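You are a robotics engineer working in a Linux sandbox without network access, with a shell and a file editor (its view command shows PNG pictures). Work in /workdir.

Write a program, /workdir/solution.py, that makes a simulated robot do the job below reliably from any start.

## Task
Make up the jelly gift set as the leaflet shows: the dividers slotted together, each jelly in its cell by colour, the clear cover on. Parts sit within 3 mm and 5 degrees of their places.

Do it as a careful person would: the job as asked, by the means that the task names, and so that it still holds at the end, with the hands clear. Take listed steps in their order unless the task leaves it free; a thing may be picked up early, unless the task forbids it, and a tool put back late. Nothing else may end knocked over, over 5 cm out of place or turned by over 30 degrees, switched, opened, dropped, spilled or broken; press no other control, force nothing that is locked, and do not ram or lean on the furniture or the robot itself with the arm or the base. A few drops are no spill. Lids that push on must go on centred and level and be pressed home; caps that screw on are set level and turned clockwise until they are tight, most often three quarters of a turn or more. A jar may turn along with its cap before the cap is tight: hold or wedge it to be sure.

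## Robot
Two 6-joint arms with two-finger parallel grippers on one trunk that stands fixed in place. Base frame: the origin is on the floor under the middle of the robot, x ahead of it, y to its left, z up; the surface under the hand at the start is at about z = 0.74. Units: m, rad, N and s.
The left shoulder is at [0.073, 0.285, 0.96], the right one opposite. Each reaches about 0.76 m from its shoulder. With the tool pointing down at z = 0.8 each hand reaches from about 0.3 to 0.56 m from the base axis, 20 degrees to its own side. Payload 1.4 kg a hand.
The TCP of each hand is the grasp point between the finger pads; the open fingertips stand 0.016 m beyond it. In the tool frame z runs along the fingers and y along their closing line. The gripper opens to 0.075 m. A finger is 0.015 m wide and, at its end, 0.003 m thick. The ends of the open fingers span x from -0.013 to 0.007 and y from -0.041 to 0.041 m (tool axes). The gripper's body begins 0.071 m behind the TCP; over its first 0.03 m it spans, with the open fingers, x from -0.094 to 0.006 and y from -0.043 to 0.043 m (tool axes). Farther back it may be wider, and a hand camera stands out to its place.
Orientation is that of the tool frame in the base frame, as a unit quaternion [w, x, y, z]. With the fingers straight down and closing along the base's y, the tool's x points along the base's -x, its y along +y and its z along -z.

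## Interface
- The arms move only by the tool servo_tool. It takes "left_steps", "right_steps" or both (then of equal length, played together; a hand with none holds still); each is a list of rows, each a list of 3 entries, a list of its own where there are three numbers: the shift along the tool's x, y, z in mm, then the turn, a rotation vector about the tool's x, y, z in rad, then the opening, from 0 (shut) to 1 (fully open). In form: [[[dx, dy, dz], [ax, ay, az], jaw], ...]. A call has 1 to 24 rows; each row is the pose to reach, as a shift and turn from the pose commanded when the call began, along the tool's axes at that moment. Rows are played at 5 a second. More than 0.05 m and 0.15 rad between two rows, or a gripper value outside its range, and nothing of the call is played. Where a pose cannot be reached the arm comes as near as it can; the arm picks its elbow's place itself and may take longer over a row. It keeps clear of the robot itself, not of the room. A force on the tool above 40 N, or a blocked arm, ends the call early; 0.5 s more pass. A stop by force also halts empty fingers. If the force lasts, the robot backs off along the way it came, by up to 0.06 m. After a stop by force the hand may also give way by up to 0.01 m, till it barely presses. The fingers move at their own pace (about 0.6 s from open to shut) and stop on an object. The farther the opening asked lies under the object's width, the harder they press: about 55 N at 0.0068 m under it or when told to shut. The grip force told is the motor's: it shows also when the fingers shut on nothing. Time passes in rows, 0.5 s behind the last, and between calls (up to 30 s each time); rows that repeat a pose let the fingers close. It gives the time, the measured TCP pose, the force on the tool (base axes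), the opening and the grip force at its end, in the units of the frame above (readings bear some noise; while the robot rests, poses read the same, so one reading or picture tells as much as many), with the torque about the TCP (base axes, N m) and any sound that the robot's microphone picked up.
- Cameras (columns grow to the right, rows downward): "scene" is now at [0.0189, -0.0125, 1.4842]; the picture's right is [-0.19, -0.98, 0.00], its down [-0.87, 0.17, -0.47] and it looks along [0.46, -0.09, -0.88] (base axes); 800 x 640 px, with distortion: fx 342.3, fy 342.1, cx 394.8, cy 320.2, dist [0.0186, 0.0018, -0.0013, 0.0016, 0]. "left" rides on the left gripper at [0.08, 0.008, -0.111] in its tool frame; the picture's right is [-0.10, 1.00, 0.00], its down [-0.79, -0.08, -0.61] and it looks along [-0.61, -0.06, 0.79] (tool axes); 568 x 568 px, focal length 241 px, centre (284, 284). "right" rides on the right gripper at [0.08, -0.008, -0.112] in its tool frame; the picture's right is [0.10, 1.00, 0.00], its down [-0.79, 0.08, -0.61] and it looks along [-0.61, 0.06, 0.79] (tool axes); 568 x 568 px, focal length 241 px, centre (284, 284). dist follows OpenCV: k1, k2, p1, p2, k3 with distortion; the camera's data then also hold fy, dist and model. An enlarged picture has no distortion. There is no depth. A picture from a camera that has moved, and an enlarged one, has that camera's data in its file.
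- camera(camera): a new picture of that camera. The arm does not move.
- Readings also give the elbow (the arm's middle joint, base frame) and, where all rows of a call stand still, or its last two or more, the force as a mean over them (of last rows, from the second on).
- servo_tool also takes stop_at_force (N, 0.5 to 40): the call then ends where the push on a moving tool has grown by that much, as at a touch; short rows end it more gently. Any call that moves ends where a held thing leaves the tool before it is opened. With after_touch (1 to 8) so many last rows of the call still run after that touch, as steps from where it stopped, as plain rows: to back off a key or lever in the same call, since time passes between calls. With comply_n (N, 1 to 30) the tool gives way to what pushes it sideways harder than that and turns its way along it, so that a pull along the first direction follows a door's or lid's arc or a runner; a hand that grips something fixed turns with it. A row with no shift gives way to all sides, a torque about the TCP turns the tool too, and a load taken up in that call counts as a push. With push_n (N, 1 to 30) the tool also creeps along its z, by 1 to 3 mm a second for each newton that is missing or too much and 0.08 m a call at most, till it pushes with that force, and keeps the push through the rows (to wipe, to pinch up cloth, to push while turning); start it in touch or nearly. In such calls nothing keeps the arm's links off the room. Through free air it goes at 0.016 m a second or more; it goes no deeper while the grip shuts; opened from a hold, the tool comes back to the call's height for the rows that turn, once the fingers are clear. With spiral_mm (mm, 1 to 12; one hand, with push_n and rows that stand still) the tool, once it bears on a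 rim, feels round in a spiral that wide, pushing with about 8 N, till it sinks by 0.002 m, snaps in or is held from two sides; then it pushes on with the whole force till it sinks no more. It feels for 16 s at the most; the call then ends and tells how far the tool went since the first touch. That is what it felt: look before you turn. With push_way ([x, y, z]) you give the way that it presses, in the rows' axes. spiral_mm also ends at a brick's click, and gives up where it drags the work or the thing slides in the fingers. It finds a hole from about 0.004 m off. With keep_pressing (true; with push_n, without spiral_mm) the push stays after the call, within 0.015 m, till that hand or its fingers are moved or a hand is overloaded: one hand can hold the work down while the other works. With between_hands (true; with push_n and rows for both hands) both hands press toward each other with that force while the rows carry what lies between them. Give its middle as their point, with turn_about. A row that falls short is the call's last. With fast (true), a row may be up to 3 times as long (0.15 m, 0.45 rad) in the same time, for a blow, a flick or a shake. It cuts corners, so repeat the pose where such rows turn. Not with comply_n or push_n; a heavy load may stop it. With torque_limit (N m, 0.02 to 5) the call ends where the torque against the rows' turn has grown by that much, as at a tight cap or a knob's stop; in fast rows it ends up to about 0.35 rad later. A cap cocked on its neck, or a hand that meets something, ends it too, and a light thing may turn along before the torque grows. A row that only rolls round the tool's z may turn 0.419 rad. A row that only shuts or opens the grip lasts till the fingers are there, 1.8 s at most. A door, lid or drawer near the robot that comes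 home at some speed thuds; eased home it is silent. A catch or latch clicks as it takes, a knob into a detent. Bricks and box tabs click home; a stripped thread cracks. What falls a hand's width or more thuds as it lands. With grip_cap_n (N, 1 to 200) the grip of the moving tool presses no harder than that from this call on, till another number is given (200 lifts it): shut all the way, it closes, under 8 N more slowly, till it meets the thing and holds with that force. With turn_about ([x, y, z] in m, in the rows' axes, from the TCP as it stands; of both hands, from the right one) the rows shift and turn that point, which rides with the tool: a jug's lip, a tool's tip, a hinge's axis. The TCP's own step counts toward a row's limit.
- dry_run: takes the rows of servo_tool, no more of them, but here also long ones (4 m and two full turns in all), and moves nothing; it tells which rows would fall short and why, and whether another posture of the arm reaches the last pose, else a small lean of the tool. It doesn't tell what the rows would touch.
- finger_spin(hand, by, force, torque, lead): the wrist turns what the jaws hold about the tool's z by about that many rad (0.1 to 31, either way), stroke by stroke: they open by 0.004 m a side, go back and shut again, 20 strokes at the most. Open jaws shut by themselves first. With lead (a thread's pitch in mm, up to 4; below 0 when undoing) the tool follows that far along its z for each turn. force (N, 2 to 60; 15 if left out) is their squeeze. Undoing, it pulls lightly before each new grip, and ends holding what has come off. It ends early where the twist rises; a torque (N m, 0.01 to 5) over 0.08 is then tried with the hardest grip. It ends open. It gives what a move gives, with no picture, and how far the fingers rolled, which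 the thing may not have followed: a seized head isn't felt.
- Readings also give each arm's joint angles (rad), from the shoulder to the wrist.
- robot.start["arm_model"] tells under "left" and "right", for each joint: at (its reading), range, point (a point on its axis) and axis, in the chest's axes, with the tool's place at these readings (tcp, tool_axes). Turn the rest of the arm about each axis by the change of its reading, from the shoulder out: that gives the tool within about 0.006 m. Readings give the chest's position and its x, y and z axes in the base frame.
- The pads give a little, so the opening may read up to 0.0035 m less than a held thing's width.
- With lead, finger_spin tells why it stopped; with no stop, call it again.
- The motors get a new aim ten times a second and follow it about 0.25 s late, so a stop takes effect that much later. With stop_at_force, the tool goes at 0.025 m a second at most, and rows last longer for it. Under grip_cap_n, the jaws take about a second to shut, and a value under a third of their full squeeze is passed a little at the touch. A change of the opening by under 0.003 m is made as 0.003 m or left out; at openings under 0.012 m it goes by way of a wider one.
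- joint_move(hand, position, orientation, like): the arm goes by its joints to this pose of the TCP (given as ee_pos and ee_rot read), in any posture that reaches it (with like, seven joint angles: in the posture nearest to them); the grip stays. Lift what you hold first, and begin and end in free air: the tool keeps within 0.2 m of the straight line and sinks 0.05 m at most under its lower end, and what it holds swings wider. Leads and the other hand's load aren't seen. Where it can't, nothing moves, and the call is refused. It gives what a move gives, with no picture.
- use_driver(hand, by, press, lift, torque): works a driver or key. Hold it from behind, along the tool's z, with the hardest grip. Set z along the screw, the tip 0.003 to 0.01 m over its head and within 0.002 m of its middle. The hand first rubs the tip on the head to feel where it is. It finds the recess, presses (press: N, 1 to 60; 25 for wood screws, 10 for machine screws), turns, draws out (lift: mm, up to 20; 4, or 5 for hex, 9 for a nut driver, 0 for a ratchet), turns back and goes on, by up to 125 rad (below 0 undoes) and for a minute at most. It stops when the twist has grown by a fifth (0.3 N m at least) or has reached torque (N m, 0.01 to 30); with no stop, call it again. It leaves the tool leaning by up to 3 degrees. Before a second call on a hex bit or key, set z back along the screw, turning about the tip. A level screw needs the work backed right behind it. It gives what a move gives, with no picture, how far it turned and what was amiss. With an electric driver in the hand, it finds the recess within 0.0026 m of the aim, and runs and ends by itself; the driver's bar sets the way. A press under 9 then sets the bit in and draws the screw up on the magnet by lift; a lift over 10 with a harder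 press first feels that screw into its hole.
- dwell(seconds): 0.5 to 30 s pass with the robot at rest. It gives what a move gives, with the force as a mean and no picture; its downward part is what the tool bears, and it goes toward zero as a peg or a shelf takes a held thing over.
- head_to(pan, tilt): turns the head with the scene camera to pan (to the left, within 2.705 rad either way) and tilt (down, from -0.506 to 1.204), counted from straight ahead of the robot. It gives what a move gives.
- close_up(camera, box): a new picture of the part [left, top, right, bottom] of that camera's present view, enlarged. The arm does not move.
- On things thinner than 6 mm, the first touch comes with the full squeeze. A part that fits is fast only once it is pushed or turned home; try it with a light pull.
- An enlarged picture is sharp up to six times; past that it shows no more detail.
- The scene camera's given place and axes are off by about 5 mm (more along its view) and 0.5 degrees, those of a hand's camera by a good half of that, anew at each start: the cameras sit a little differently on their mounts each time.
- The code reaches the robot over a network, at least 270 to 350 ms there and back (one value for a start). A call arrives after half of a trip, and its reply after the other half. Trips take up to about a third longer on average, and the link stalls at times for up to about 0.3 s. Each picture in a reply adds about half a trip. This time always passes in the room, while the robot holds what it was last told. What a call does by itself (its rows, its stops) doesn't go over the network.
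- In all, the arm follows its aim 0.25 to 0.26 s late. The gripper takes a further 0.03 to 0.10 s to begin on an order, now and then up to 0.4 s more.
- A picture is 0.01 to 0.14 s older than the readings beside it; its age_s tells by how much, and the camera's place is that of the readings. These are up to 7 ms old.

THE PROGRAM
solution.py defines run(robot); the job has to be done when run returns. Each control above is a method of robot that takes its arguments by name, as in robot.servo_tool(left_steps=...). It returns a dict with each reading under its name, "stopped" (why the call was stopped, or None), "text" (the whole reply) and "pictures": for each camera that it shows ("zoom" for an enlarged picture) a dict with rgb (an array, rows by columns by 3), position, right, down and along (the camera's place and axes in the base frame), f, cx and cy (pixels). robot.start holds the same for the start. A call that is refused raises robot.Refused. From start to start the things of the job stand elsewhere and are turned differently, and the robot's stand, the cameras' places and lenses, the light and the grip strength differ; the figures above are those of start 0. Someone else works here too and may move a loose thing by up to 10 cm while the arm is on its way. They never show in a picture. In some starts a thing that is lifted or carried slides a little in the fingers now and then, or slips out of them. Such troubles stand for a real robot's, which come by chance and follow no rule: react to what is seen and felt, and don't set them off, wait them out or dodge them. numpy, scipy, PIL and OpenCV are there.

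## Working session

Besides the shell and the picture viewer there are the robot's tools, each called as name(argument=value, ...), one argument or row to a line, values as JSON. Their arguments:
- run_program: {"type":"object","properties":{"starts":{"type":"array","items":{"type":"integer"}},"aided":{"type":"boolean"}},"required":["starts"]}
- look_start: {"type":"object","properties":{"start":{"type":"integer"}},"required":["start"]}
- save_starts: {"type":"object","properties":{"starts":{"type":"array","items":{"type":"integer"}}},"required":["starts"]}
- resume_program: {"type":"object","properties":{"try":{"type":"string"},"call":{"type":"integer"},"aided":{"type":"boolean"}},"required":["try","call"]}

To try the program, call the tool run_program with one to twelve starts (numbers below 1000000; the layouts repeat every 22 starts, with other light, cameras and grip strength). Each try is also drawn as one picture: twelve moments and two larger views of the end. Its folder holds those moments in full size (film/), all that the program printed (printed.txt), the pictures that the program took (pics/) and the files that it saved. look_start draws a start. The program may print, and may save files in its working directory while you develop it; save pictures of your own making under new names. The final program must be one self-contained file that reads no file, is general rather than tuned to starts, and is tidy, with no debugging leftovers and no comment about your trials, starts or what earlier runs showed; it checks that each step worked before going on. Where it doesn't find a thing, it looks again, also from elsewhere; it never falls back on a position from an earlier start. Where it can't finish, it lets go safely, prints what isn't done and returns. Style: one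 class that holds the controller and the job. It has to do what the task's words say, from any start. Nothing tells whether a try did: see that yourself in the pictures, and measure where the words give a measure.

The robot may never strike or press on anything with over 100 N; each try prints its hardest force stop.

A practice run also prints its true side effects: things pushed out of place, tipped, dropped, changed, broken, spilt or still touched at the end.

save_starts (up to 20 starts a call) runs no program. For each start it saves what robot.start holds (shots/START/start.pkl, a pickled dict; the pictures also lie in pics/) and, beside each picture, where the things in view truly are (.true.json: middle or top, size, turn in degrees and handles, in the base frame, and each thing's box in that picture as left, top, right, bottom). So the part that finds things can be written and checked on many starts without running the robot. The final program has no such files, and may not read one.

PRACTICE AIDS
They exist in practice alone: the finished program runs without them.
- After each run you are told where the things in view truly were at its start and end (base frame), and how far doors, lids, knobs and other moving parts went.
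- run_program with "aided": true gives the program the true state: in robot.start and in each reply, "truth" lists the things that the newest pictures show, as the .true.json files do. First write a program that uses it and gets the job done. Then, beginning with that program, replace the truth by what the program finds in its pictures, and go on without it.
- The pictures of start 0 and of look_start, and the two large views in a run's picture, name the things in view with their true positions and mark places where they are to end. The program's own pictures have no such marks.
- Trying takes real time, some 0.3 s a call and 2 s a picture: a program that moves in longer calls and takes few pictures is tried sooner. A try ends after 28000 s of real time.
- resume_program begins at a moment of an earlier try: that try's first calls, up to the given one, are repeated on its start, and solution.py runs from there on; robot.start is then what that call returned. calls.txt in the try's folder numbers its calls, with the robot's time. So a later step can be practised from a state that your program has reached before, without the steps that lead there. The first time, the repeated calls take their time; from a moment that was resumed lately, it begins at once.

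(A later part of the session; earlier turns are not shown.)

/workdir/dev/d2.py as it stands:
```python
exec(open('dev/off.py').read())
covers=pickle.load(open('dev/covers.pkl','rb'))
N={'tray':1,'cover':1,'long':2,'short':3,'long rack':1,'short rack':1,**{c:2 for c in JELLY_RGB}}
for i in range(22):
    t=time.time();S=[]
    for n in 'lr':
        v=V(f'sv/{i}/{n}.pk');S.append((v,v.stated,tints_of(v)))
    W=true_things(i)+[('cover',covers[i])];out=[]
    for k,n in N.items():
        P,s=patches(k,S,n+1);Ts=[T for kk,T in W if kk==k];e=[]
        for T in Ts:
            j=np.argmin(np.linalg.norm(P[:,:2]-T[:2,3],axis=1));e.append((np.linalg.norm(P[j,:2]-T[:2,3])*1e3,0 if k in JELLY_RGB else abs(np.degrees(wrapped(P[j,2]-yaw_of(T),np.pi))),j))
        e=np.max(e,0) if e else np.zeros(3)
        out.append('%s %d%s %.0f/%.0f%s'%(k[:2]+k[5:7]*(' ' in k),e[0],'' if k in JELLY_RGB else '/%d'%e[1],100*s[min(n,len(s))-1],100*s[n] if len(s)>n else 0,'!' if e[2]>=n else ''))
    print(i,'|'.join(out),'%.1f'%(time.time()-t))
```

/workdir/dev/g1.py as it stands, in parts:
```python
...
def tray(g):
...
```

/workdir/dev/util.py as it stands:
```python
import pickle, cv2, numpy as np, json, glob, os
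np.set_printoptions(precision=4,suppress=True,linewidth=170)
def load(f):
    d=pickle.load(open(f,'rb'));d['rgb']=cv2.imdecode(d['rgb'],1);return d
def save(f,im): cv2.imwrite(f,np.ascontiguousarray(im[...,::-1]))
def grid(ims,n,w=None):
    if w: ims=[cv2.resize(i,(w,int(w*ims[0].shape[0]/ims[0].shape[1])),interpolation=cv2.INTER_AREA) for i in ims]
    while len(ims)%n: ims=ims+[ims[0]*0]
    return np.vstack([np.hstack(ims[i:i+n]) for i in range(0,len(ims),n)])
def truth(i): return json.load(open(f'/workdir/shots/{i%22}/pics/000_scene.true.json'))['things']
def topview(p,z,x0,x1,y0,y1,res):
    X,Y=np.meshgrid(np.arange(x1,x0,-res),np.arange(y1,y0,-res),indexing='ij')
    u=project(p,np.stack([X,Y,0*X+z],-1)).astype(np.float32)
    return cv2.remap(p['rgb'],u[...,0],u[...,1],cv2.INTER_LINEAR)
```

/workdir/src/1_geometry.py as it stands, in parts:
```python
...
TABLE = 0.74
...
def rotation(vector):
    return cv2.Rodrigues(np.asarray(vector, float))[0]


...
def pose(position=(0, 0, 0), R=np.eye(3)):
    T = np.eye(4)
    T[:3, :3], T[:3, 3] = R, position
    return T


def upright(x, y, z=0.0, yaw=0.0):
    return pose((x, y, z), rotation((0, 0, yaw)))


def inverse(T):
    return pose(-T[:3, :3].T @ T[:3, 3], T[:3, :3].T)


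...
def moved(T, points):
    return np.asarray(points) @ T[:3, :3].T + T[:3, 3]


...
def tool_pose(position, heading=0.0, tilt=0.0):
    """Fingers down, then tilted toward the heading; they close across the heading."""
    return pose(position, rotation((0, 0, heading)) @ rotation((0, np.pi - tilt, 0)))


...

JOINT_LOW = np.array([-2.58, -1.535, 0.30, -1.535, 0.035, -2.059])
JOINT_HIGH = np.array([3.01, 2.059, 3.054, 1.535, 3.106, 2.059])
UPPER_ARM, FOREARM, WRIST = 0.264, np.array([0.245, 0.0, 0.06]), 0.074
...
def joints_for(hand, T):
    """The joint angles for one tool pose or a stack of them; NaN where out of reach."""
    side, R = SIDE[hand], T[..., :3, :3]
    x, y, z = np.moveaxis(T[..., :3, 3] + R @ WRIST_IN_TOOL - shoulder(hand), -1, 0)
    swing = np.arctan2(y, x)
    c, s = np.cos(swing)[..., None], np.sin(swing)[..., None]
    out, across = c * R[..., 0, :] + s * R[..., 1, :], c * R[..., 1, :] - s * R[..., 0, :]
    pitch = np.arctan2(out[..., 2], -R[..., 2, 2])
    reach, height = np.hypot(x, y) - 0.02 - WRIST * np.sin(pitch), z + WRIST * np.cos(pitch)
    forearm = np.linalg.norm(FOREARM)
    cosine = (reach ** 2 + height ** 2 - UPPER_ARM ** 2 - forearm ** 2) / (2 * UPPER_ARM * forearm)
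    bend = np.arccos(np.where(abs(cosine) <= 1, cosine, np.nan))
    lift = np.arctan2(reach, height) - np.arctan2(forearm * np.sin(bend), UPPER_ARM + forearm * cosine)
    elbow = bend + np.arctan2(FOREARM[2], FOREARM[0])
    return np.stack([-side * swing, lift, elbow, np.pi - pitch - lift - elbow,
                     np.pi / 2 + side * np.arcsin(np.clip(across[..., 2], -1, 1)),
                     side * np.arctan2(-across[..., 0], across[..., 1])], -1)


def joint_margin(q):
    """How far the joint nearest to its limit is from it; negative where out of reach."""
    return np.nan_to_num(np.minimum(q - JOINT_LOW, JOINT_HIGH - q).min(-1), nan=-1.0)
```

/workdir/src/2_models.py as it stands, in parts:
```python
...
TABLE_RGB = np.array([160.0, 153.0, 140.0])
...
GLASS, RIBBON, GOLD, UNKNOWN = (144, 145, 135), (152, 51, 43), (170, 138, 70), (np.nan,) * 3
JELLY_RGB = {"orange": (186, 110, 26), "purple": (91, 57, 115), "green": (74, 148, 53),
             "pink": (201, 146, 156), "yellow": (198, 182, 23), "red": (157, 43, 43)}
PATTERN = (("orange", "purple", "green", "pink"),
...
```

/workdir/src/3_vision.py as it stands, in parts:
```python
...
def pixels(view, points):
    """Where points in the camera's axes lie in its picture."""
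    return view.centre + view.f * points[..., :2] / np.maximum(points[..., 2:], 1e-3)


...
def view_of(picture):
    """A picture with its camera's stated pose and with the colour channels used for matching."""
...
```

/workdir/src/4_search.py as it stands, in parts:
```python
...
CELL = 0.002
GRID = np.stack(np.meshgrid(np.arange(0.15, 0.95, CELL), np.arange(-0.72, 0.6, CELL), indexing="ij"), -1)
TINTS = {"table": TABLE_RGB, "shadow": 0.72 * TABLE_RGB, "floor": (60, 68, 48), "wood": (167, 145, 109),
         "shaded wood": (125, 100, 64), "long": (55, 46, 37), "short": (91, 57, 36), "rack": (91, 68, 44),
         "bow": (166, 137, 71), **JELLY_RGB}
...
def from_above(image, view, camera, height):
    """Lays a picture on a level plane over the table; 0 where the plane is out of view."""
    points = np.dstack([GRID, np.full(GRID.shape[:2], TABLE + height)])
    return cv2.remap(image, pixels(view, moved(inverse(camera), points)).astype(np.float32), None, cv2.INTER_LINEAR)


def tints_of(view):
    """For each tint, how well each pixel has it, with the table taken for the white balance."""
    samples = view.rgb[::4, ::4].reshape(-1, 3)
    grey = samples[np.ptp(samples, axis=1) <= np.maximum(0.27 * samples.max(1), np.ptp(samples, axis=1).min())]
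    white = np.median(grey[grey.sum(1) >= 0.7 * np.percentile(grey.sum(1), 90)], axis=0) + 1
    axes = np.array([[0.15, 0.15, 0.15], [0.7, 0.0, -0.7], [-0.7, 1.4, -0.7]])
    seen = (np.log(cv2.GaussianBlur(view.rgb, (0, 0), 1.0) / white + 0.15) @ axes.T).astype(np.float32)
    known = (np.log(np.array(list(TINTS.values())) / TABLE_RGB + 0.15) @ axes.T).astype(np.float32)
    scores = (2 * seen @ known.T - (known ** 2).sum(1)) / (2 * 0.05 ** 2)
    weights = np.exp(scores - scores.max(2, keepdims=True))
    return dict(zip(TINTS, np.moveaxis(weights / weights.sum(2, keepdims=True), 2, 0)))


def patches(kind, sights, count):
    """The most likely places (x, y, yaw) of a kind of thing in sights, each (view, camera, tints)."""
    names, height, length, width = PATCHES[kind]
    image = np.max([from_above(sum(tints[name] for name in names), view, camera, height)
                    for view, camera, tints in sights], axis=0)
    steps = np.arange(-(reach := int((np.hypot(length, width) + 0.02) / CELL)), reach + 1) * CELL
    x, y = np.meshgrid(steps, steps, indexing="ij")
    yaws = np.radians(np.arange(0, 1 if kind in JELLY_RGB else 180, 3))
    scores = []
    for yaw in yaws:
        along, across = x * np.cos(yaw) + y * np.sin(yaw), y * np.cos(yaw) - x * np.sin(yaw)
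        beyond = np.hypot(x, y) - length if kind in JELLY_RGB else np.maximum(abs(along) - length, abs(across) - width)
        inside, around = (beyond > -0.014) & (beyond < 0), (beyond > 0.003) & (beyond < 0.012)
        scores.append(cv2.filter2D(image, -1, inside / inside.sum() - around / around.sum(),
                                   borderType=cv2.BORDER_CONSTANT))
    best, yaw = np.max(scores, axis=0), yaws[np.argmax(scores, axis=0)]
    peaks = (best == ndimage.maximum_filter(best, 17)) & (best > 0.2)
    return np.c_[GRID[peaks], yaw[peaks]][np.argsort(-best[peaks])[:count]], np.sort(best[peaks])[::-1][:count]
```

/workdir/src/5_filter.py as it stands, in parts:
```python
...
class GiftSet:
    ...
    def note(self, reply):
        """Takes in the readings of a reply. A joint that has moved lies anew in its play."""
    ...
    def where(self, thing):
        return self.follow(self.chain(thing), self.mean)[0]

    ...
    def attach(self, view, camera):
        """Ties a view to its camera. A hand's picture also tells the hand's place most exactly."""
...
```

```bash
cd /workdir && python3 - <<'E'
import re
s=open('src/2_models.py').read()
s=s.replace('''{"orange": (186, 110, 26), "purple": (91, 57, 115), "green": (74, 148, 53),
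             "pink": (201, 146, 156), "yellow": (198, 182, 23), "red": (157, 43, 43)}''','''{"orange": (189, 109, 26), "purple": (88, 53, 105), "green": (71, 140, 48),
             "pink": (196, 138, 144), "yellow": (192, 172, 26), "red": (154, 41, 39)}''')
open('src/2_models.py','w').write(s)
s=open('src/4_search.py').read()
s=s.replace('''    seen = (np.log(cv2.GaussianBlur(view.rgb, (0, 0), 1.0) / white + 0.15) @ axes.T).astype(np.float32)
    known = (np.log(np.array(list(TINTS.values())) / TABLE_RGB + 0.15) @ axes.T).astype(np.float32)
    scores = (2 * seen @ known.T - (known ** 2).sum(1)) / (2 * 0.05 ** 2)''','''    seen, known = ((np.log(np.maximum(rgb, 0.2) + 0.3) @ axes.T).astype(np.float32)
                   for rgb in (cv2.GaussianBlur(view.rgb, (0, 0), 1.0) / white, list(TINTS.values()) / TABLE_RGB))
    scores = (2 * seen @ known.T - (known ** 2).sum(1)) / (2 * 0.04 ** 2)''')
open('src/4_search.py','w').write(s)
E
python3 dev/d2.py
```

```text
0 tr 11/0 73/45|co 13/1 68/44|lo 11/1 88/79|sh 12/3 65/0|lora 12/1 67/53|sh r 11/0 74/41|or 11 78/28|pu 12 95/0|gr 13 83/0|pi 14 89/26|ye 12 58/0|re 14 91/24 3.5
1 tr 12/0 64/23|co 10/0 72/44|lo 8/0 88/87|sh 10/0 79/0|lora 6/0 56/49|sh r 9/0 66/38|or 8 65/0|pu 8 94/0|gr 7 77/0|pi 5 86/29|ye 7 50/0|re 7 86/24 3.4
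2 tr 8/0 70/45|co 7/0 69/42|lo 6/0 94/74|sh 5/0 53/0|lora 7/0 59/52|sh r 7/0 77/40|or 5 78/0|pu 5 93/0|gr 6 75/0|pi 8 88/28|ye 6 52/0|re 8 86/24 3.3
3 tr 2/3 68/33|co 5/0 69/66|lo 3/0 92/54|sh 7/0 67/0|lora 2/0 53/50|sh r 5/0 69/38|or 2 67/0|pu 2 88/0|gr 2 81/0|pi 1 84/23|ye 1 68/0|re 0 86/24 3.4
4 tr 5/0 68/31|co 3/0 70/44|lo 4/0 91/71|sh 5/1 60/21|lora 5/0 55/54|sh r 5/0 68/39|or 5 69/0|pu 5 92/0|gr 7 78/0|pi 9 89/29|ye 7 71/0|re 8 87/25 3.6
5 tr 13/1 72/45|co 14/0 70/68|lo 10/0 91/60|sh 14/0 71/0|lora 10/0 79/55|sh r 11/0 66/43|or 11 88/0|pu 10 95/0|gr 14 77/0|pi 15 88/29|ye 18 48/0|re 16 89/25 3.6
6 tr 9/0 72/44|co 14/1 67/41|lo 6/0 93/74|sh 9/1 60/0|lora 7/0 81/54|sh r 12/0 75/45|or 2 63/0|pu 5 85/0|gr 11 70/0|pi 7 81/29|ye 4 59/0|re 5 82/24 3.5
7 tr 13/0 79/28|co 13/0 73/43|lo 10/0 93/72|sh 9/1 71/0|lora 13/0 51/51!|sh r 11/0 70/37|or 11 64/0|pu 11 87/0|gr 14 74/0|pi 15 82/26|ye 15 55/0|re 16 83/26 3.6
8 tr 15/0 64/43|co 7/0 71/46|lo 9/0 94/59|sh 11/0 73/0|lora 7/0 75/57|sh r 7/0 68/43|or 9 73/26|pu 8 93/0|gr 10 80/0|pi 9 86/28|ye 11 61/0|re 10 89/24 3.5
9 tr 5/0 72/45|co 3/0 68/43|lo 5/0 88/63|sh 7/0 77/33|lora 3/0 54/47|sh r 1/0 59/55|or 7 88/0|pu 6 91/0|gr 9 67/0|pi 8 87/29|ye 10 35/0|re 9 82/24 3.5
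10 tr 3/3 69/26|co 3/0 72/42|lo 4/0 90/65|sh 1/0 73/0|lora 5/1 76/55|sh r 5/0 69/44|or 2 68/0|pu 4 89/0|gr 3 85/0|pi 5 89/30|ye 3 56/0|re 4 82/25 3.5
11 tr 16/0 73/46|co 10/0 74/43|lo 8/0 95/92|sh 12/0 64/20|lora 6/0 68/52|sh r 8/0 71/43|or 6 85/0|pu 6 97/0|gr 8 82/0|pi 7 89/32|ye 10 60/0|re 8 93/25 3.6
12 tr 14/0 72/46|co 15/1 69/47|lo 14/0 95/70|sh 17/0 62/28|lora 13/0 71/53|sh r 14/0 76/43|or 14 76/20|pu 14 93/0|gr 15 81/0|pi 16 89/33|ye 16 56/0|re 19 84/25 3.5
13 tr 18/3 65/25|co 21/0 71/42|lo 12/2 84/69|sh 10/1 77/0|lora 13/2 57/51|sh r 14/1 60/37|or 11 69/0|pu 10 88/0|gr 21 73/0|pi 16 86/28|ye 19 63/0|re 17 83/24 3.6
14 tr 15/0 67/46|co 12/0 69/67|lo 9/0 92/59|sh 14/1 78/0|lora 7/0 63/48|sh r 10/0 63/42|or 4 67/0|pu 6 95/0|gr 7 78/0|pi 4 89/27|ye 5 60/0|re 5 90/25 3.5
15 tr 4/0 75/46|co 2/0 70/69|lo 2/0 93/76|sh 5/0 70/0|lora 4/0 67/55|sh r 5/0 73/42|or 1 70/0|pu 0 93/0|gr 3 80/0|pi 3 88/28|ye 2 49/0|re 3 84/24 3.5
16 tr 6/0 70/70!|co 15/0 67/43|lo 8/0 94/62|sh 12/0 82/0|lora 5/0 56/46|sh r 7/0 50/47|or 6 59/0|pu 7 91/0|gr 8 71/0|pi 6 88/30|ye 8 36/0|re 7 75/24 3.4
17 tr 9/1 75/46|co 8/1 68/43|lo 6/0 92/58|sh 10/0 70/52|lora 10/0 54/45|sh r 7/0 55/38|or 10 72/0|pu 9 90/0|gr 11 79/0|pi 15 80/27|ye 13 46/0|re 13 87/24 3.5
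18 tr 11/0 67/46|co 10/0 73/42|lo 2/0 92/51|sh 9/0 71/0|lora 3/0 59/54|sh r 3/0 64/40|or 2 80/0|pu 0 95/0|gr 5 74/0|pi 2 85/30|ye 7 57/0|re 4 88/24 3.5
19 tr 6/0 72/46|co 4/1 67/43|lo 8/0 80/62|sh 6/1 33/0|lora 8/0 77/63|sh r 5/0 68/42|or 9 55/0|pu 8 95/0|gr 12 72/0|pi 9 93/27|ye 15 66/0|re 11 89/25 3.5
20 tr 10/0 74/22|co 9/1 68/39|lo 7/0 92/83|sh 12/0 65/0|lora 9/0 69/53|sh r 7/0 72/42|or 8 55/0|pu 9 88/0|gr 11 76/0|pi 11 87/32|ye 10 48/0|re 11 81/23 3.5
21 tr 6/1 79/27|co 49/45 67/42!|lo 8/0 93/66|sh 6/0 70/0|lora 6/0 65/51|sh r 4/3 67/42|or 10 70/0|pu 10 90/0|gr 14 66/0|pi 12 89/38|ye 12 41/0|re 12 78/22 3.5
```

```bash
cd /workdir && df -h . | tail -1; du -sh runs sv shots; ls runs; ls runs/011_start0 runs/011_start0/pics; cat runs/011_start0/calls.txt | head -8; cat runs/011_start0/pics/$(ls runs/011_start0/pics | grep json | head -1); python3 - <<'E'
import pickle
L=pickle.load(open('/workdir/runs/011_start0/log.pkl','rb'))
print(L[1][2]); print(L[5][2]['text'])
s=pickle.load(open('/workdir/shots/0/start.pkl','rb'));print(s.keys());print({k:v for k,v in s['pictures']['scene'].items() if k!='rgb'})
E
```

```text
/dev/vda        252G  2.4G   79G   3% /
822M	runs
4.0K	sv
116M	shots
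003_start9
004_start9
005_start0
005_start9
006_start0
007_start0
007_start1
007_start10
007_start2
007_start3
007_start4
007_start5
007_start6
007_start7
007_start8
007_start9
008_start11
008_start12
008_start13
008_start14
008_start15
008_start16
008_start17
008_start18
008_start19
008_start20
008_start21
009_start0
010_start0
011_start0
runs/011_start0:
calls.txt
d0.pk
d1.pk
d2.pk
d3.pk
d4.pk
d4s.pk
d5.pk
d5s.pk
d6s.pk
d7s.pk
film
film.png
log.pkl
pics
printed.txt
solution.py

runs/011_start0/pics:
000_left.json
000_left.png
000_right.json
000_right.png
000_scene.json
000_scene.png
006_right.json
006_right.png
009_right.json
009_right.png
012_right.json
012_right.png
015_right.json
015_right.png
021_right.json
021_right.png
022_scene.json
022_scene.png
023_zoom.json
023_zoom.png
031_right.json
031_right.png
032_zoom.json
032_zoom.png
036_zoom.json
036_zoom.png
047_zoom.json
047_zoom.png
1 3.5 s servo_tool
2 4.9 s servo_tool
3 7.9 s servo_tool
4 8.9 s servo_tool
5 9.2 s camera
6 10.9 s servo_tool
7 11.9 s servo_tool
8 12.2 s camera
{"position": [0.1929, 0.028, 1.0702], "right": [0.1008, 0.9949, -0.001], "down": [0.7844, -0.0788, 0.6153], "along": [0.6121, -0.0628, -0.7883], "f": 240.6, "cx": 284.0, "cy": 284.0, "age_s": 0.038}{'stopped': None, 'text': "time: 4.9\nleft_ee_pos: [0.2497, 0.4507, 0.9802]\nleft_ee_rot: [0.0, -0.321, 0.947, 0.001]\nleft_contact_force: [1.4, 0.8, 0.2]\nleft_mean force: [1.65, 1.12, 0.84]\nleft_torque: [0.01, 0.04, 0.0]\nleft_width: 0.075\nleft_grip_force: 0.1\nleft_joint angles: [-0.667, 0.052, 0.0, 1.77, 1.318, 1.573, -0.014]\nleft_elbow: [0.0873, 0.3211, 1.2239]\nright_ee_pos: [0.3632, -0.2786, 0.9591]\nright_ee_rot: [0.002, 0.0, 1.0, 0.002]\nright_contact_force: [1.0, -0.6, 0.4]\nright_mean force: [-0.19, -0.21, 0.02]\nright_torque: [0.02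, 0.02, 0.0]\nright_width: 0.0\nright_grip_force: 40.3\nright_joint angles: [0.059, 0.288, 0.0, 1.576, 1.274, 1.567, 0.059]\nright_elbow: [0.1551, -0.2941, 1.2131]\nright joints allow a turn about the tool's z of: [2.094, -2.094]\nchest position: [0.0001, 0.0, 0.96]\nchest axes: [[1.0, 0.0, 0.0], [0.0, 1.0, 0.0], [0.0, 0.0, 1.0]]\nhead pan, tilt: [-0.19, 1.08]", 'time': 4.9, 'left_ee_pos': [0.2497, 0.4507, 0.9802], 'left_ee_rot': [0.0, -0.321, 0.947, 0.001], 'left_contact_force': [1.4, 0.8, 0.2], 'left_mean force': [1.65, 1.12, 0.84], 'left_torque': [0.01, 0.04, 0.0], 'left_width': 0.075, 'left_grip_force': 0.1, 'left_joint angles': [-0.667, 0.052, 0.0, 1.77, 1.318, 1.573, -0.014], 'left_elbow': [0.0873, 0.3211, 1.2239], 'right_ee_pos': [0.3632, -0.2786, 0.9591], 'right_ee_rot': [0.002, 0.0, 1.0, 0.002], 'right_contact_force': [1.0, -0.6, 0.4], 'right_mean force': [-0.19, -0.21, 0.02], 'right_torque': [0.02, 0.02, 0.0], 'right_width': 0.0, 'right_grip_force': 40.3, 'right_joint angles': [0.059, 0.288, 0.0, 1.576, 1.274, 1.567, 0.059], 'right_elbow': [0.1551, -0.2941, 1.2131], "right joints allow a turn about the tool's z of": [2.094, -2.094], 'chest position': [0.0001, 0.0, 0.96], 'chest axes': [[1.0, 0.0, 0.0], [0.0, 1.0, 0.0], [0.0, 0.0, 1.0]], 'head pan, tilt': [-0.19, 1.08], 'truth': [{'name': 'wooden gift tray', 'centre': [0.501, -0.044, 0.757], 'size': [0.239, 0.185, 0.034], 'yaw': -88.0, 'tilt': 0, 'foot_top_z': [0.74, 0.774]}, {'name': 'long divider', 'centre': [0.313, -0.007, 0.762], 'size': [0.218, 0.003, 0.028], 'yaw': -106.0, 'tilt': 0, 'foot_top_z': [0.748, 0.776]}, {'name': 'long divider', 'centre': [0.348, -0.017, 0.762], 'size': [0.218, 0.003, 0.028], 'yaw': -106.0, 'tilt': 0, 'foot_top_z': [0.748, 0.776]}, {'name': 'short divider', 'centre': [0.287, 0.224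, 0.762], 'size': [0.164, 0.003, 0.028], 'yaw': -93.0, 'tilt': 0, 'foot_top_z': [0.748, 0.776]}, {'name': 'short divider', 'centre': [0.323, 0.223, 0.762], 'size': [0.164, 0.003, 0.028], 'yaw': -93.0, 'tilt': 0, 'foot_top_z': [0.748, 0.776]}, {'name': 'short divider', 'centre': [0.359, 0.221, 0.762], 'size': [0.164, 0.003, 0.028], 'yaw': -93.0, 'tilt': 0, 'foot_top_z': [0.748, 0.776]}, {'name': 'orange jelly', 'centre': [0.293, -0.324, 0.762], 'size': [0.045, 0.045, 0.044], 'yaw': -162.0, 'tilt': 0, 'foot_top_z': [0.74, 0.784]}, {'name': 'purple jelly', 'centre': [0.354, -0.224, 0.762], 'size': [0.045, 0.045, 0.044], 'yaw': -70.0, 'tilt': 0, 'foot_top_z': [0.74, 0.784]}, {'name': 'green jelly', 'centre': [0.572, -0.208, 0.762], 'size': [0.045, 0.045, 0.044], 'yaw': -87.0, 'tilt': 0, 'foot_top_z': [0.74, 0.784]}, {'name': 'pink jelly', 'centre': [0.337, -0.397, 0.762], 'size': [0.045, 0.045, 0.044], 'yaw': -96.0, 'tilt': 0, 'foot_top_z': [0.74, 0.784]}, {'name': 'yellow jelly', 'centre': [0.642, -0.363, 0.762], 'size': [0.045, 0.045, 0.044], 'yaw': -149.0, 'tilt': 0, 'foot_top_z': [0.74, 0.784]}, {'name': 'red jelly', 'centre': [0.65, -0.15, 0.762], 'size': [0.045, 0.045, 0.044], 'yaw': -72.0, 'tilt': 0, 'foot_top_z': [0.74, 0.784]}, {'name': 'red jelly', 'centre': [0.454, -0.479, 0.762], 'size': [0.045, 0.045, 0.044], 'yaw': -89.0, 'tilt': 0, 'foot_top_z': [0.74, 0.784]}, {'name': 'yellow jelly', 'centre': [0.482, -0.409, 0.762], 'size': [0.045, 0.045, 0.044], 'yaw': -88.0, 'tilt': 0, 'foot_top_z': [0.74, 0.784]}, {'name': 'pink jelly', 'centre': [0.468, -0.26, 0.762], 'size': [0.045, 0.045, 0.044], 'yaw': -85.0, 'tilt': 0, 'foot_top_z': [0.74, 0.784]}, {'name': 'green jelly', 'centre': [0.355, -0.467, 0.762], 'size': [0.045, 0.045, 0.044], 'yaw': 99.0, 'tilt': 0, 'foot_top_z':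 [0.74, 0.784]}]}
time: 10.9
left_ee_pos: [0.25, 0.4504, 0.9802]
left_ee_rot: [0.0, -0.32, 0.948, 0.001]
left_contact_force: [0.2, 0.4, 0.0]
left_torque: [-0.06, 0.01, 0.02]
left_width: 0.075
left_grip_force: 0.1
left_joint angles: [-0.665, 0.052, 0.0, 1.77, 1.318, 1.573, -0.014]
left_elbow: [0.0873, 0.3211, 1.2239]
right_ee_pos: [0.3483, -0.0125, 0.7863]
right_ee_rot: [0.192, -0.594, 0.77, 0.135]
right_contact_force: [0.2, 0.3, 2.0]
right_torque: [-0.06, 0.01, -0.08]
right_width: 0.022
right_grip_force: 0.1
right_joint angles: [0.744, 0.531, 0.0, 1.997, 0.195, 1.339, -0.522]
right_elbow: [0.1731, -0.196, 1.1878]
right joints allow a turn about the tool's z of: [2.618, -1.571]
chest position: [0.0001, 0.0, 0.96]
chest axes: [[1.0, 0.0, 0.0], [0.0, 1.0, 0.0], [0.0, 0.0, 1.0]]
head pan, tilt: [-0.19, 1.08]
dict_keys(['stopped', 'text', 'time', 'left_ee_pos', 'left_ee_rot', 'left_contact_force', 'left_torque', 'left_width', 'left_grip_force', 'left_joint angles', 'left_elbow', 'right_ee_pos', 'right_ee_rot', 'right_contact_force', 'right_torque', 'right_width', 'right_grip_force', 'right_joint angles', 'right_elbow', 'chest position', 'chest axes', 'head pan, tilt', 'pictures', 'arm_model'])
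{'position': array([ 0.0189, -0.0125,  1.4842]), 'right': array([-0.1898, -0.9818,  0.    ]), 'down': array([-0.8663,  0.1675, -0.4707]), 'along': array([ 0.4621, -0.0893, -0.8823]), 'f': 342.3, 'cx': 394.8, 'cy': 320.2, 'fy': 342.1, 'dist': array([ 0.0186,  0.0018, -0.0013,  0.0016,  0.    ]), 'model': 'radial', 'age_s': 0.023}
```

```bash
cd /workdir && git init -q 2>/dev/null; printf 'runs\nsv\nshots\nv\npics\nstart0\n*.pkl\n' > .gitignore; mv src/5_filter.py src/6_filter.py
python3 - <<'E'
s=open('/workdir/src/1_geometry.py').read()
s=s.replace('"""The joint angles for one tool pose or a stack of them; NaN where out of reach."""','"""The joint angles for one tool pose or a stack of them; a stretched arm where out of reach."""')
s=s.replace('''    bend = np.arccos(np.where(abs(cosine) <= 1, cosine, np.nan))
    lift = np.arctan2(reach, height) - np.arctan2(forearm * np.sin(bend), UPPER_ARM + forearm * cosine)''','''    bend = np.arccos(np.clip(cosine, -1, 1))
    lift = np.arctan2(reach, height) - np.arctan2(forearm * np.sin(bend), UPPER_ARM + forearm * np.cos(bend))''')
s=s.replace("np.nan_to_num(np.minimum(q - JOINT_LOW, JOINT_HIGH - q).min(-1), nan=-1.0)","np.minimum(q - JOINT_LOW, JOINT_HIGH - q).min(-1)")
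s=s.replace("[-2.58, -1.535, 0.30,","[-2.58, -1.535, 0.42,")
open('/workdir/src/1_geometry.py','w').write(s)
s=open('/workdir/src/4_search.py').read()
s=s.replace("[:count]], np.sort(best[peaks])[::-1][:count]","[:count]]")
s+='''

def ground_from(sights, bodies):
    """The height of what is not part of the job: the leaflet, other goods, the table's edge."""
    seen, bare, printed = np.zeros((3, *GRID.shape[:2]), bool)
    for view, camera, tints in sights:
        known = np.zeros(view.rgb.shape[:2], np.uint8)
        for shape, T in bodies:
            outline = pixels(view, moved(inverse(camera) @ T, np.vstack(shape.corners)))
            cv2.fillConvexPoly(known, cv2.convexHull(outline.astype(np.int32)), 1)
        known = cv2.dilate(known, np.ones((15, 15))) > 0
        grey = np.log(cv2.GaussianBlur(view.rgb.mean(2), (0, 0), 0.6) + 10)
        lines = cv2.morphologyEx(grey, cv2.MORPH_BLACKHAT, np.ones((5, 5))) > 0.06
        paper = cv2.dilate(tints["table"], np.ones((7, 7))) > 0.8
        for total, image in ((seen, np.ones_like(known)), (bare, known | (tints["table"] + tints["shadow"] > 0.5)),
                             (printed, ndimage.maximum_filter(lines & paper & ~known, 3))):
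            total |= from_above(image.astype(np.uint8), view, camera, 0.0) > 0
    ground = np.where(ndimage.binary_opening(~(seen & bare), iterations=3), TABLE + 0.02, TABLE).astype(np.float32)
    printed = ndimage.binary_opening(ndimage.binary_closing(printed, iterations=9), iterations=9)
    sheets, count = ndimage.label(printed)
    for sheet in (sheets == k + 1 for k in range(count)):
        if sheet.sum() * CELL ** 2 > 0.008:
            foot = cv2.fillConvexPoly(np.zeros(sheet.shape, np.uint8),
                                      cv2.convexHull(np.argwhere(sheet)[:, ::-1].astype(np.int32)), 1)
            behind = np.cumsum(np.maximum.accumulate(cv2.dilate(foot, np.ones((9, 9))), axis=0), axis=0)
            ground = np.maximum(ground, (TABLE + np.minimum(1.3 * CELL * behind, 0.25)).astype(np.float32))
    return ground


'''
open('/workdir/src/4_search.py','w').write(s)
E
cat > src/5_planning.py <<'E'
# ---------------------------------------------------------------- grasps and room for them

CLEARANCES = ((1, np.inf), (2, 4.0), (4, 1.5), (8, 0.4))  # mm, and the cost of having less
HOVER = 0.04


def height_map(ground, bodies):
    """The top of whatever stands on the table, at each millimetre."""
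    heights = np.zeros(np.multiply(ground.shape, 2), np.float32)
    solids = [moved(T, corners) for shape, T in bodies for corners in shape.corners]
    for corners in sorted(solids, key=lambda corners: corners[:, 2].max()):
        outline = cv2.convexHull(((corners[:, :2] - GRID[0, 0]) * 16000)[:, ::-1].astype(np.int32))
        cv2.fillConvexPoly(heights, outline, corners[:, 2].max(), shift=4)
    return np.maximum(heights, cv2.resize(ground, heights.shape[::-1], interpolation=cv2.INTER_NEAREST))


def widened(heights, mm):
    return cv2.dilate(heights, cv2.getStructuringElement(cv2.MORPH_ELLIPSE, (2 * mm + 1,) * 2))


def depth_in(heights, poses, points):
    """For each pose, how deep the deepest of its points lies under the heights."""
    x, y, z = np.moveaxis(poses[:, :3, :3].astype(np.float32) @ points.T.astype(np.float32)
                          + poses[:, :3, 3:].astype(np.float32), 1, 0)
    rows = np.clip((x - GRID[0, 0, 0]) * 1000 + 0.5, 0, heights.shape[0] - 1).astype(int)
    columns = np.clip((y - GRID[0, 0, 1]) * 1000 + 0.5, 0, heights.shape[1] - 1).astype(int)
    return (heights[rows, columns] - z).max(1)


@cache
def gripper_points(width):
    """Points on the outside of the fingers, the gripper's body and its camera."""
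    points = []
    for z in (*range(16, -12, -3), *range(-14, -64, -8)):
        back = np.interp(z, (-63, -35, 2, 16), (-80, -42.7, -16.5, -6.6))
        thick = np.interp(z, (-63, -5, 2, 16), (27, 7, 5.35, 2.8))
        points += [(x, side * (500 * width + y), z) for x in np.linspace(back, 6, 6) for y in (0, thick) for side in (-1, 1)]
    points += box(np.linspace(-94, 6, 8), np.linspace(-43, 43, 7), (-68,))
    points += box((6,), np.linspace(-43, 43, 7), np.linspace(-130, -80, 4))
    points += box(np.linspace(16, 76, 6), (-15, 0, 15), (-119,))
    camera = moved(pose((88, 0, -122), rotation((0, -0.656, 0))), box((-11, 0, 11), (-19, -6, 6, 19), (-11, 0, 11)))
    return np.vstack([points, camera]) * 1e-3


def grasp_set(holds, turns, width, openings):
    """Grasps, each (spot on the thing, the same spot on the tool, heading, tilt in degrees, cost)."""
    tools = [tool_pose(spot, heading, np.radians(tilt)) @ pose(np.negative(pad)) for spot, pad, heading, tilt, _ in holds]
    return Record(tools=np.array(tools), costs=np.array([cost + (tilt / 40) ** 2 for *_, tilt, cost in holds]),
                  turns=np.array([upright(0, 0, 0, 2 * np.pi * k / turns) for k in range(turns)]),
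                  width=width, opening=width + openings[0], release=width + openings[1])


def divider_grasps(offsets):
    return grasp_set([((x, 0, DIVIDER_HEIGHT - 0.007), (0, 0, 0.009), 0, tilt, (x / 0.05) ** 2)
                      for x in offsets for tilt in range(-30, 56, 5)], 2, 0.003, (0.014, 0.011))


BOW_TILTS = range(-20, 61, 5)
JELLY_GRASPS = grasp_set([((0, 0, JELLY_HEIGHT - 0.0005), (-0.002, 0, 0.005), 0, tilt, 0)
                          for tilt in range(0, 61, 5)], 48, 0.045, (0.011, 0.006))
GRASPS = {"long": [divider_grasps((-0.081, -0.054, -0.027, 0, 0.027, 0.054))],
          "short": [divider_grasps((-0.054, 0, 0.054))],
          "cover": [grasp_set([((0, 0, 0.0625), (0, 0, 0.009), 0, tilt, 0) for tilt in BOW_TILTS], 2, 0.0134, (0.016, 0.014)),
                    grasp_set([((0, 0, 0.066), (0, 0, 0.007), np.pi / 2, tilt, 1.5) for tilt in BOW_TILTS], 2, 0.046, (0.016, 0.012))],
          "tray": [grasp_set([((x, y, 0.027), (0, 0, 0.009), heading + flip, tilt, 0)
                              for spots, heading in ((product((-0.081, -0.027, 0.027, 0.081), (-0.083, 0.083)), 0),
                                                     (product((-0.11, 0.11), (-0.054, 0, 0.054)), np.pi / 2))
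                              for x, y in spots for flip in (0, np.pi) for tilt in range(0, 46, 15)], 1, 0.007, (0.016, 0.014))],
          **{colour: [JELLY_GRASPS] for colour in JELLY_RGB}}


def room_cost(levels, tools, width):
    """What it costs in clearance to have the gripper at each of these poses."""
    costs, tight = np.zeros(len(tools)), np.arange(len(tools))
    for (mm, cost), heights in zip(CLEARANCES[::-1], levels[::-1]):
        tight = tight[depth_in(heights, tools[tight], gripper_points(round(width, 4))) > -0.0005 * mm]
        costs[tight] = cost
    return costs


def places():
    """The leaflet's steps, each a list of places in the tray."""
    def place(kind, x, y, yaw=0.0):
        return Record(kind=kind, T=upright(x * PITCH, y * PITCH, FLOOR, yaw))

    return [[place("long", 0, y) for y in (0.5, -0.5)],
            [place("short", x, 0, np.pi / 2) for x in (-1, 0, 1)],
            *([place(colour, column - 1.5, 1 - row) for column, colour in enumerate(colours)]
              for row, colours in enumerate(PATTERN)),
            [place("cover", 0, 0)]]


E
cat > dev/off.py <<'E'
# offline helpers on top of src/*
import pickle,json,glob,os,sys,time
_src=''.join(open(f).read() for f in sorted(glob.glob('/workdir/src/[1-9]*.py')))
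open('/tmp/all.py','w').write(_src);exec(compile(_src,'/tmp/all.py','exec'))
exec(open('/workdir/dev/util.py').read())
from scipy.spatial.transform import Rotation as Rot
def qpose(r,h):
    q=r[h+'_ee_rot'];return pose(r[h+'_ee_pos'],Rot.from_quat([*q[1:],q[0]]).as_matrix())
def V(f):
    p=load(f);v=view_of(p);v.cam=p['cam'];v.last=p['last'];v.name=f;return v
def draw(v,es,im=None):
    im=v.rgb.astype('uint8').copy() if im is None else im
    for e,m in es:
        for a,f in zip(e.spots,m.found):
            x,y=np.round(a).astype(int)
            if 0<x<im.shape[1]-1 and 0<y<im.shape[0]-1: im[y:y+2,x:x+2]=(0,255,0) if f else (255,0,255)
    return im
_align=align;LAST=[None]
def align(v,e,*a):
    m=_align(v,e,*a);LAST[0]=(e,m);return m
def tT(t,z=TABLE): return upright(*t['centre'][:2],z,np.radians(t['yaw']))
def true_things(i):
    tr=truth(i);W=[('tray',tT(tr[0]))]
    for k in range(1,6): W.append(('long' if k<3 else 'short',tT(tr[k],.748)))
    for n,ks in(('long',[1,2]),('short',[3,4,5])): W.append((n+' rack',upright(*np.mean([tr[k]['centre'][:2] for k in ks],0),TABLE,np.radians(tr[ks[0]]['yaw']))))
    for k,t in enumerate(tr[6:]):
        if 'jelly' in t['name']: W.append((t['name'].split()[0],tT(t)))
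    return W
def feed(job,f):
    v=V(f);job.note(v.last);return job.attach(v,v.cam)
E
git add -A >/dev/null; git commit -qm "search, planning" 
```

```text
bash: git: command not found
bash: git: command not found
```

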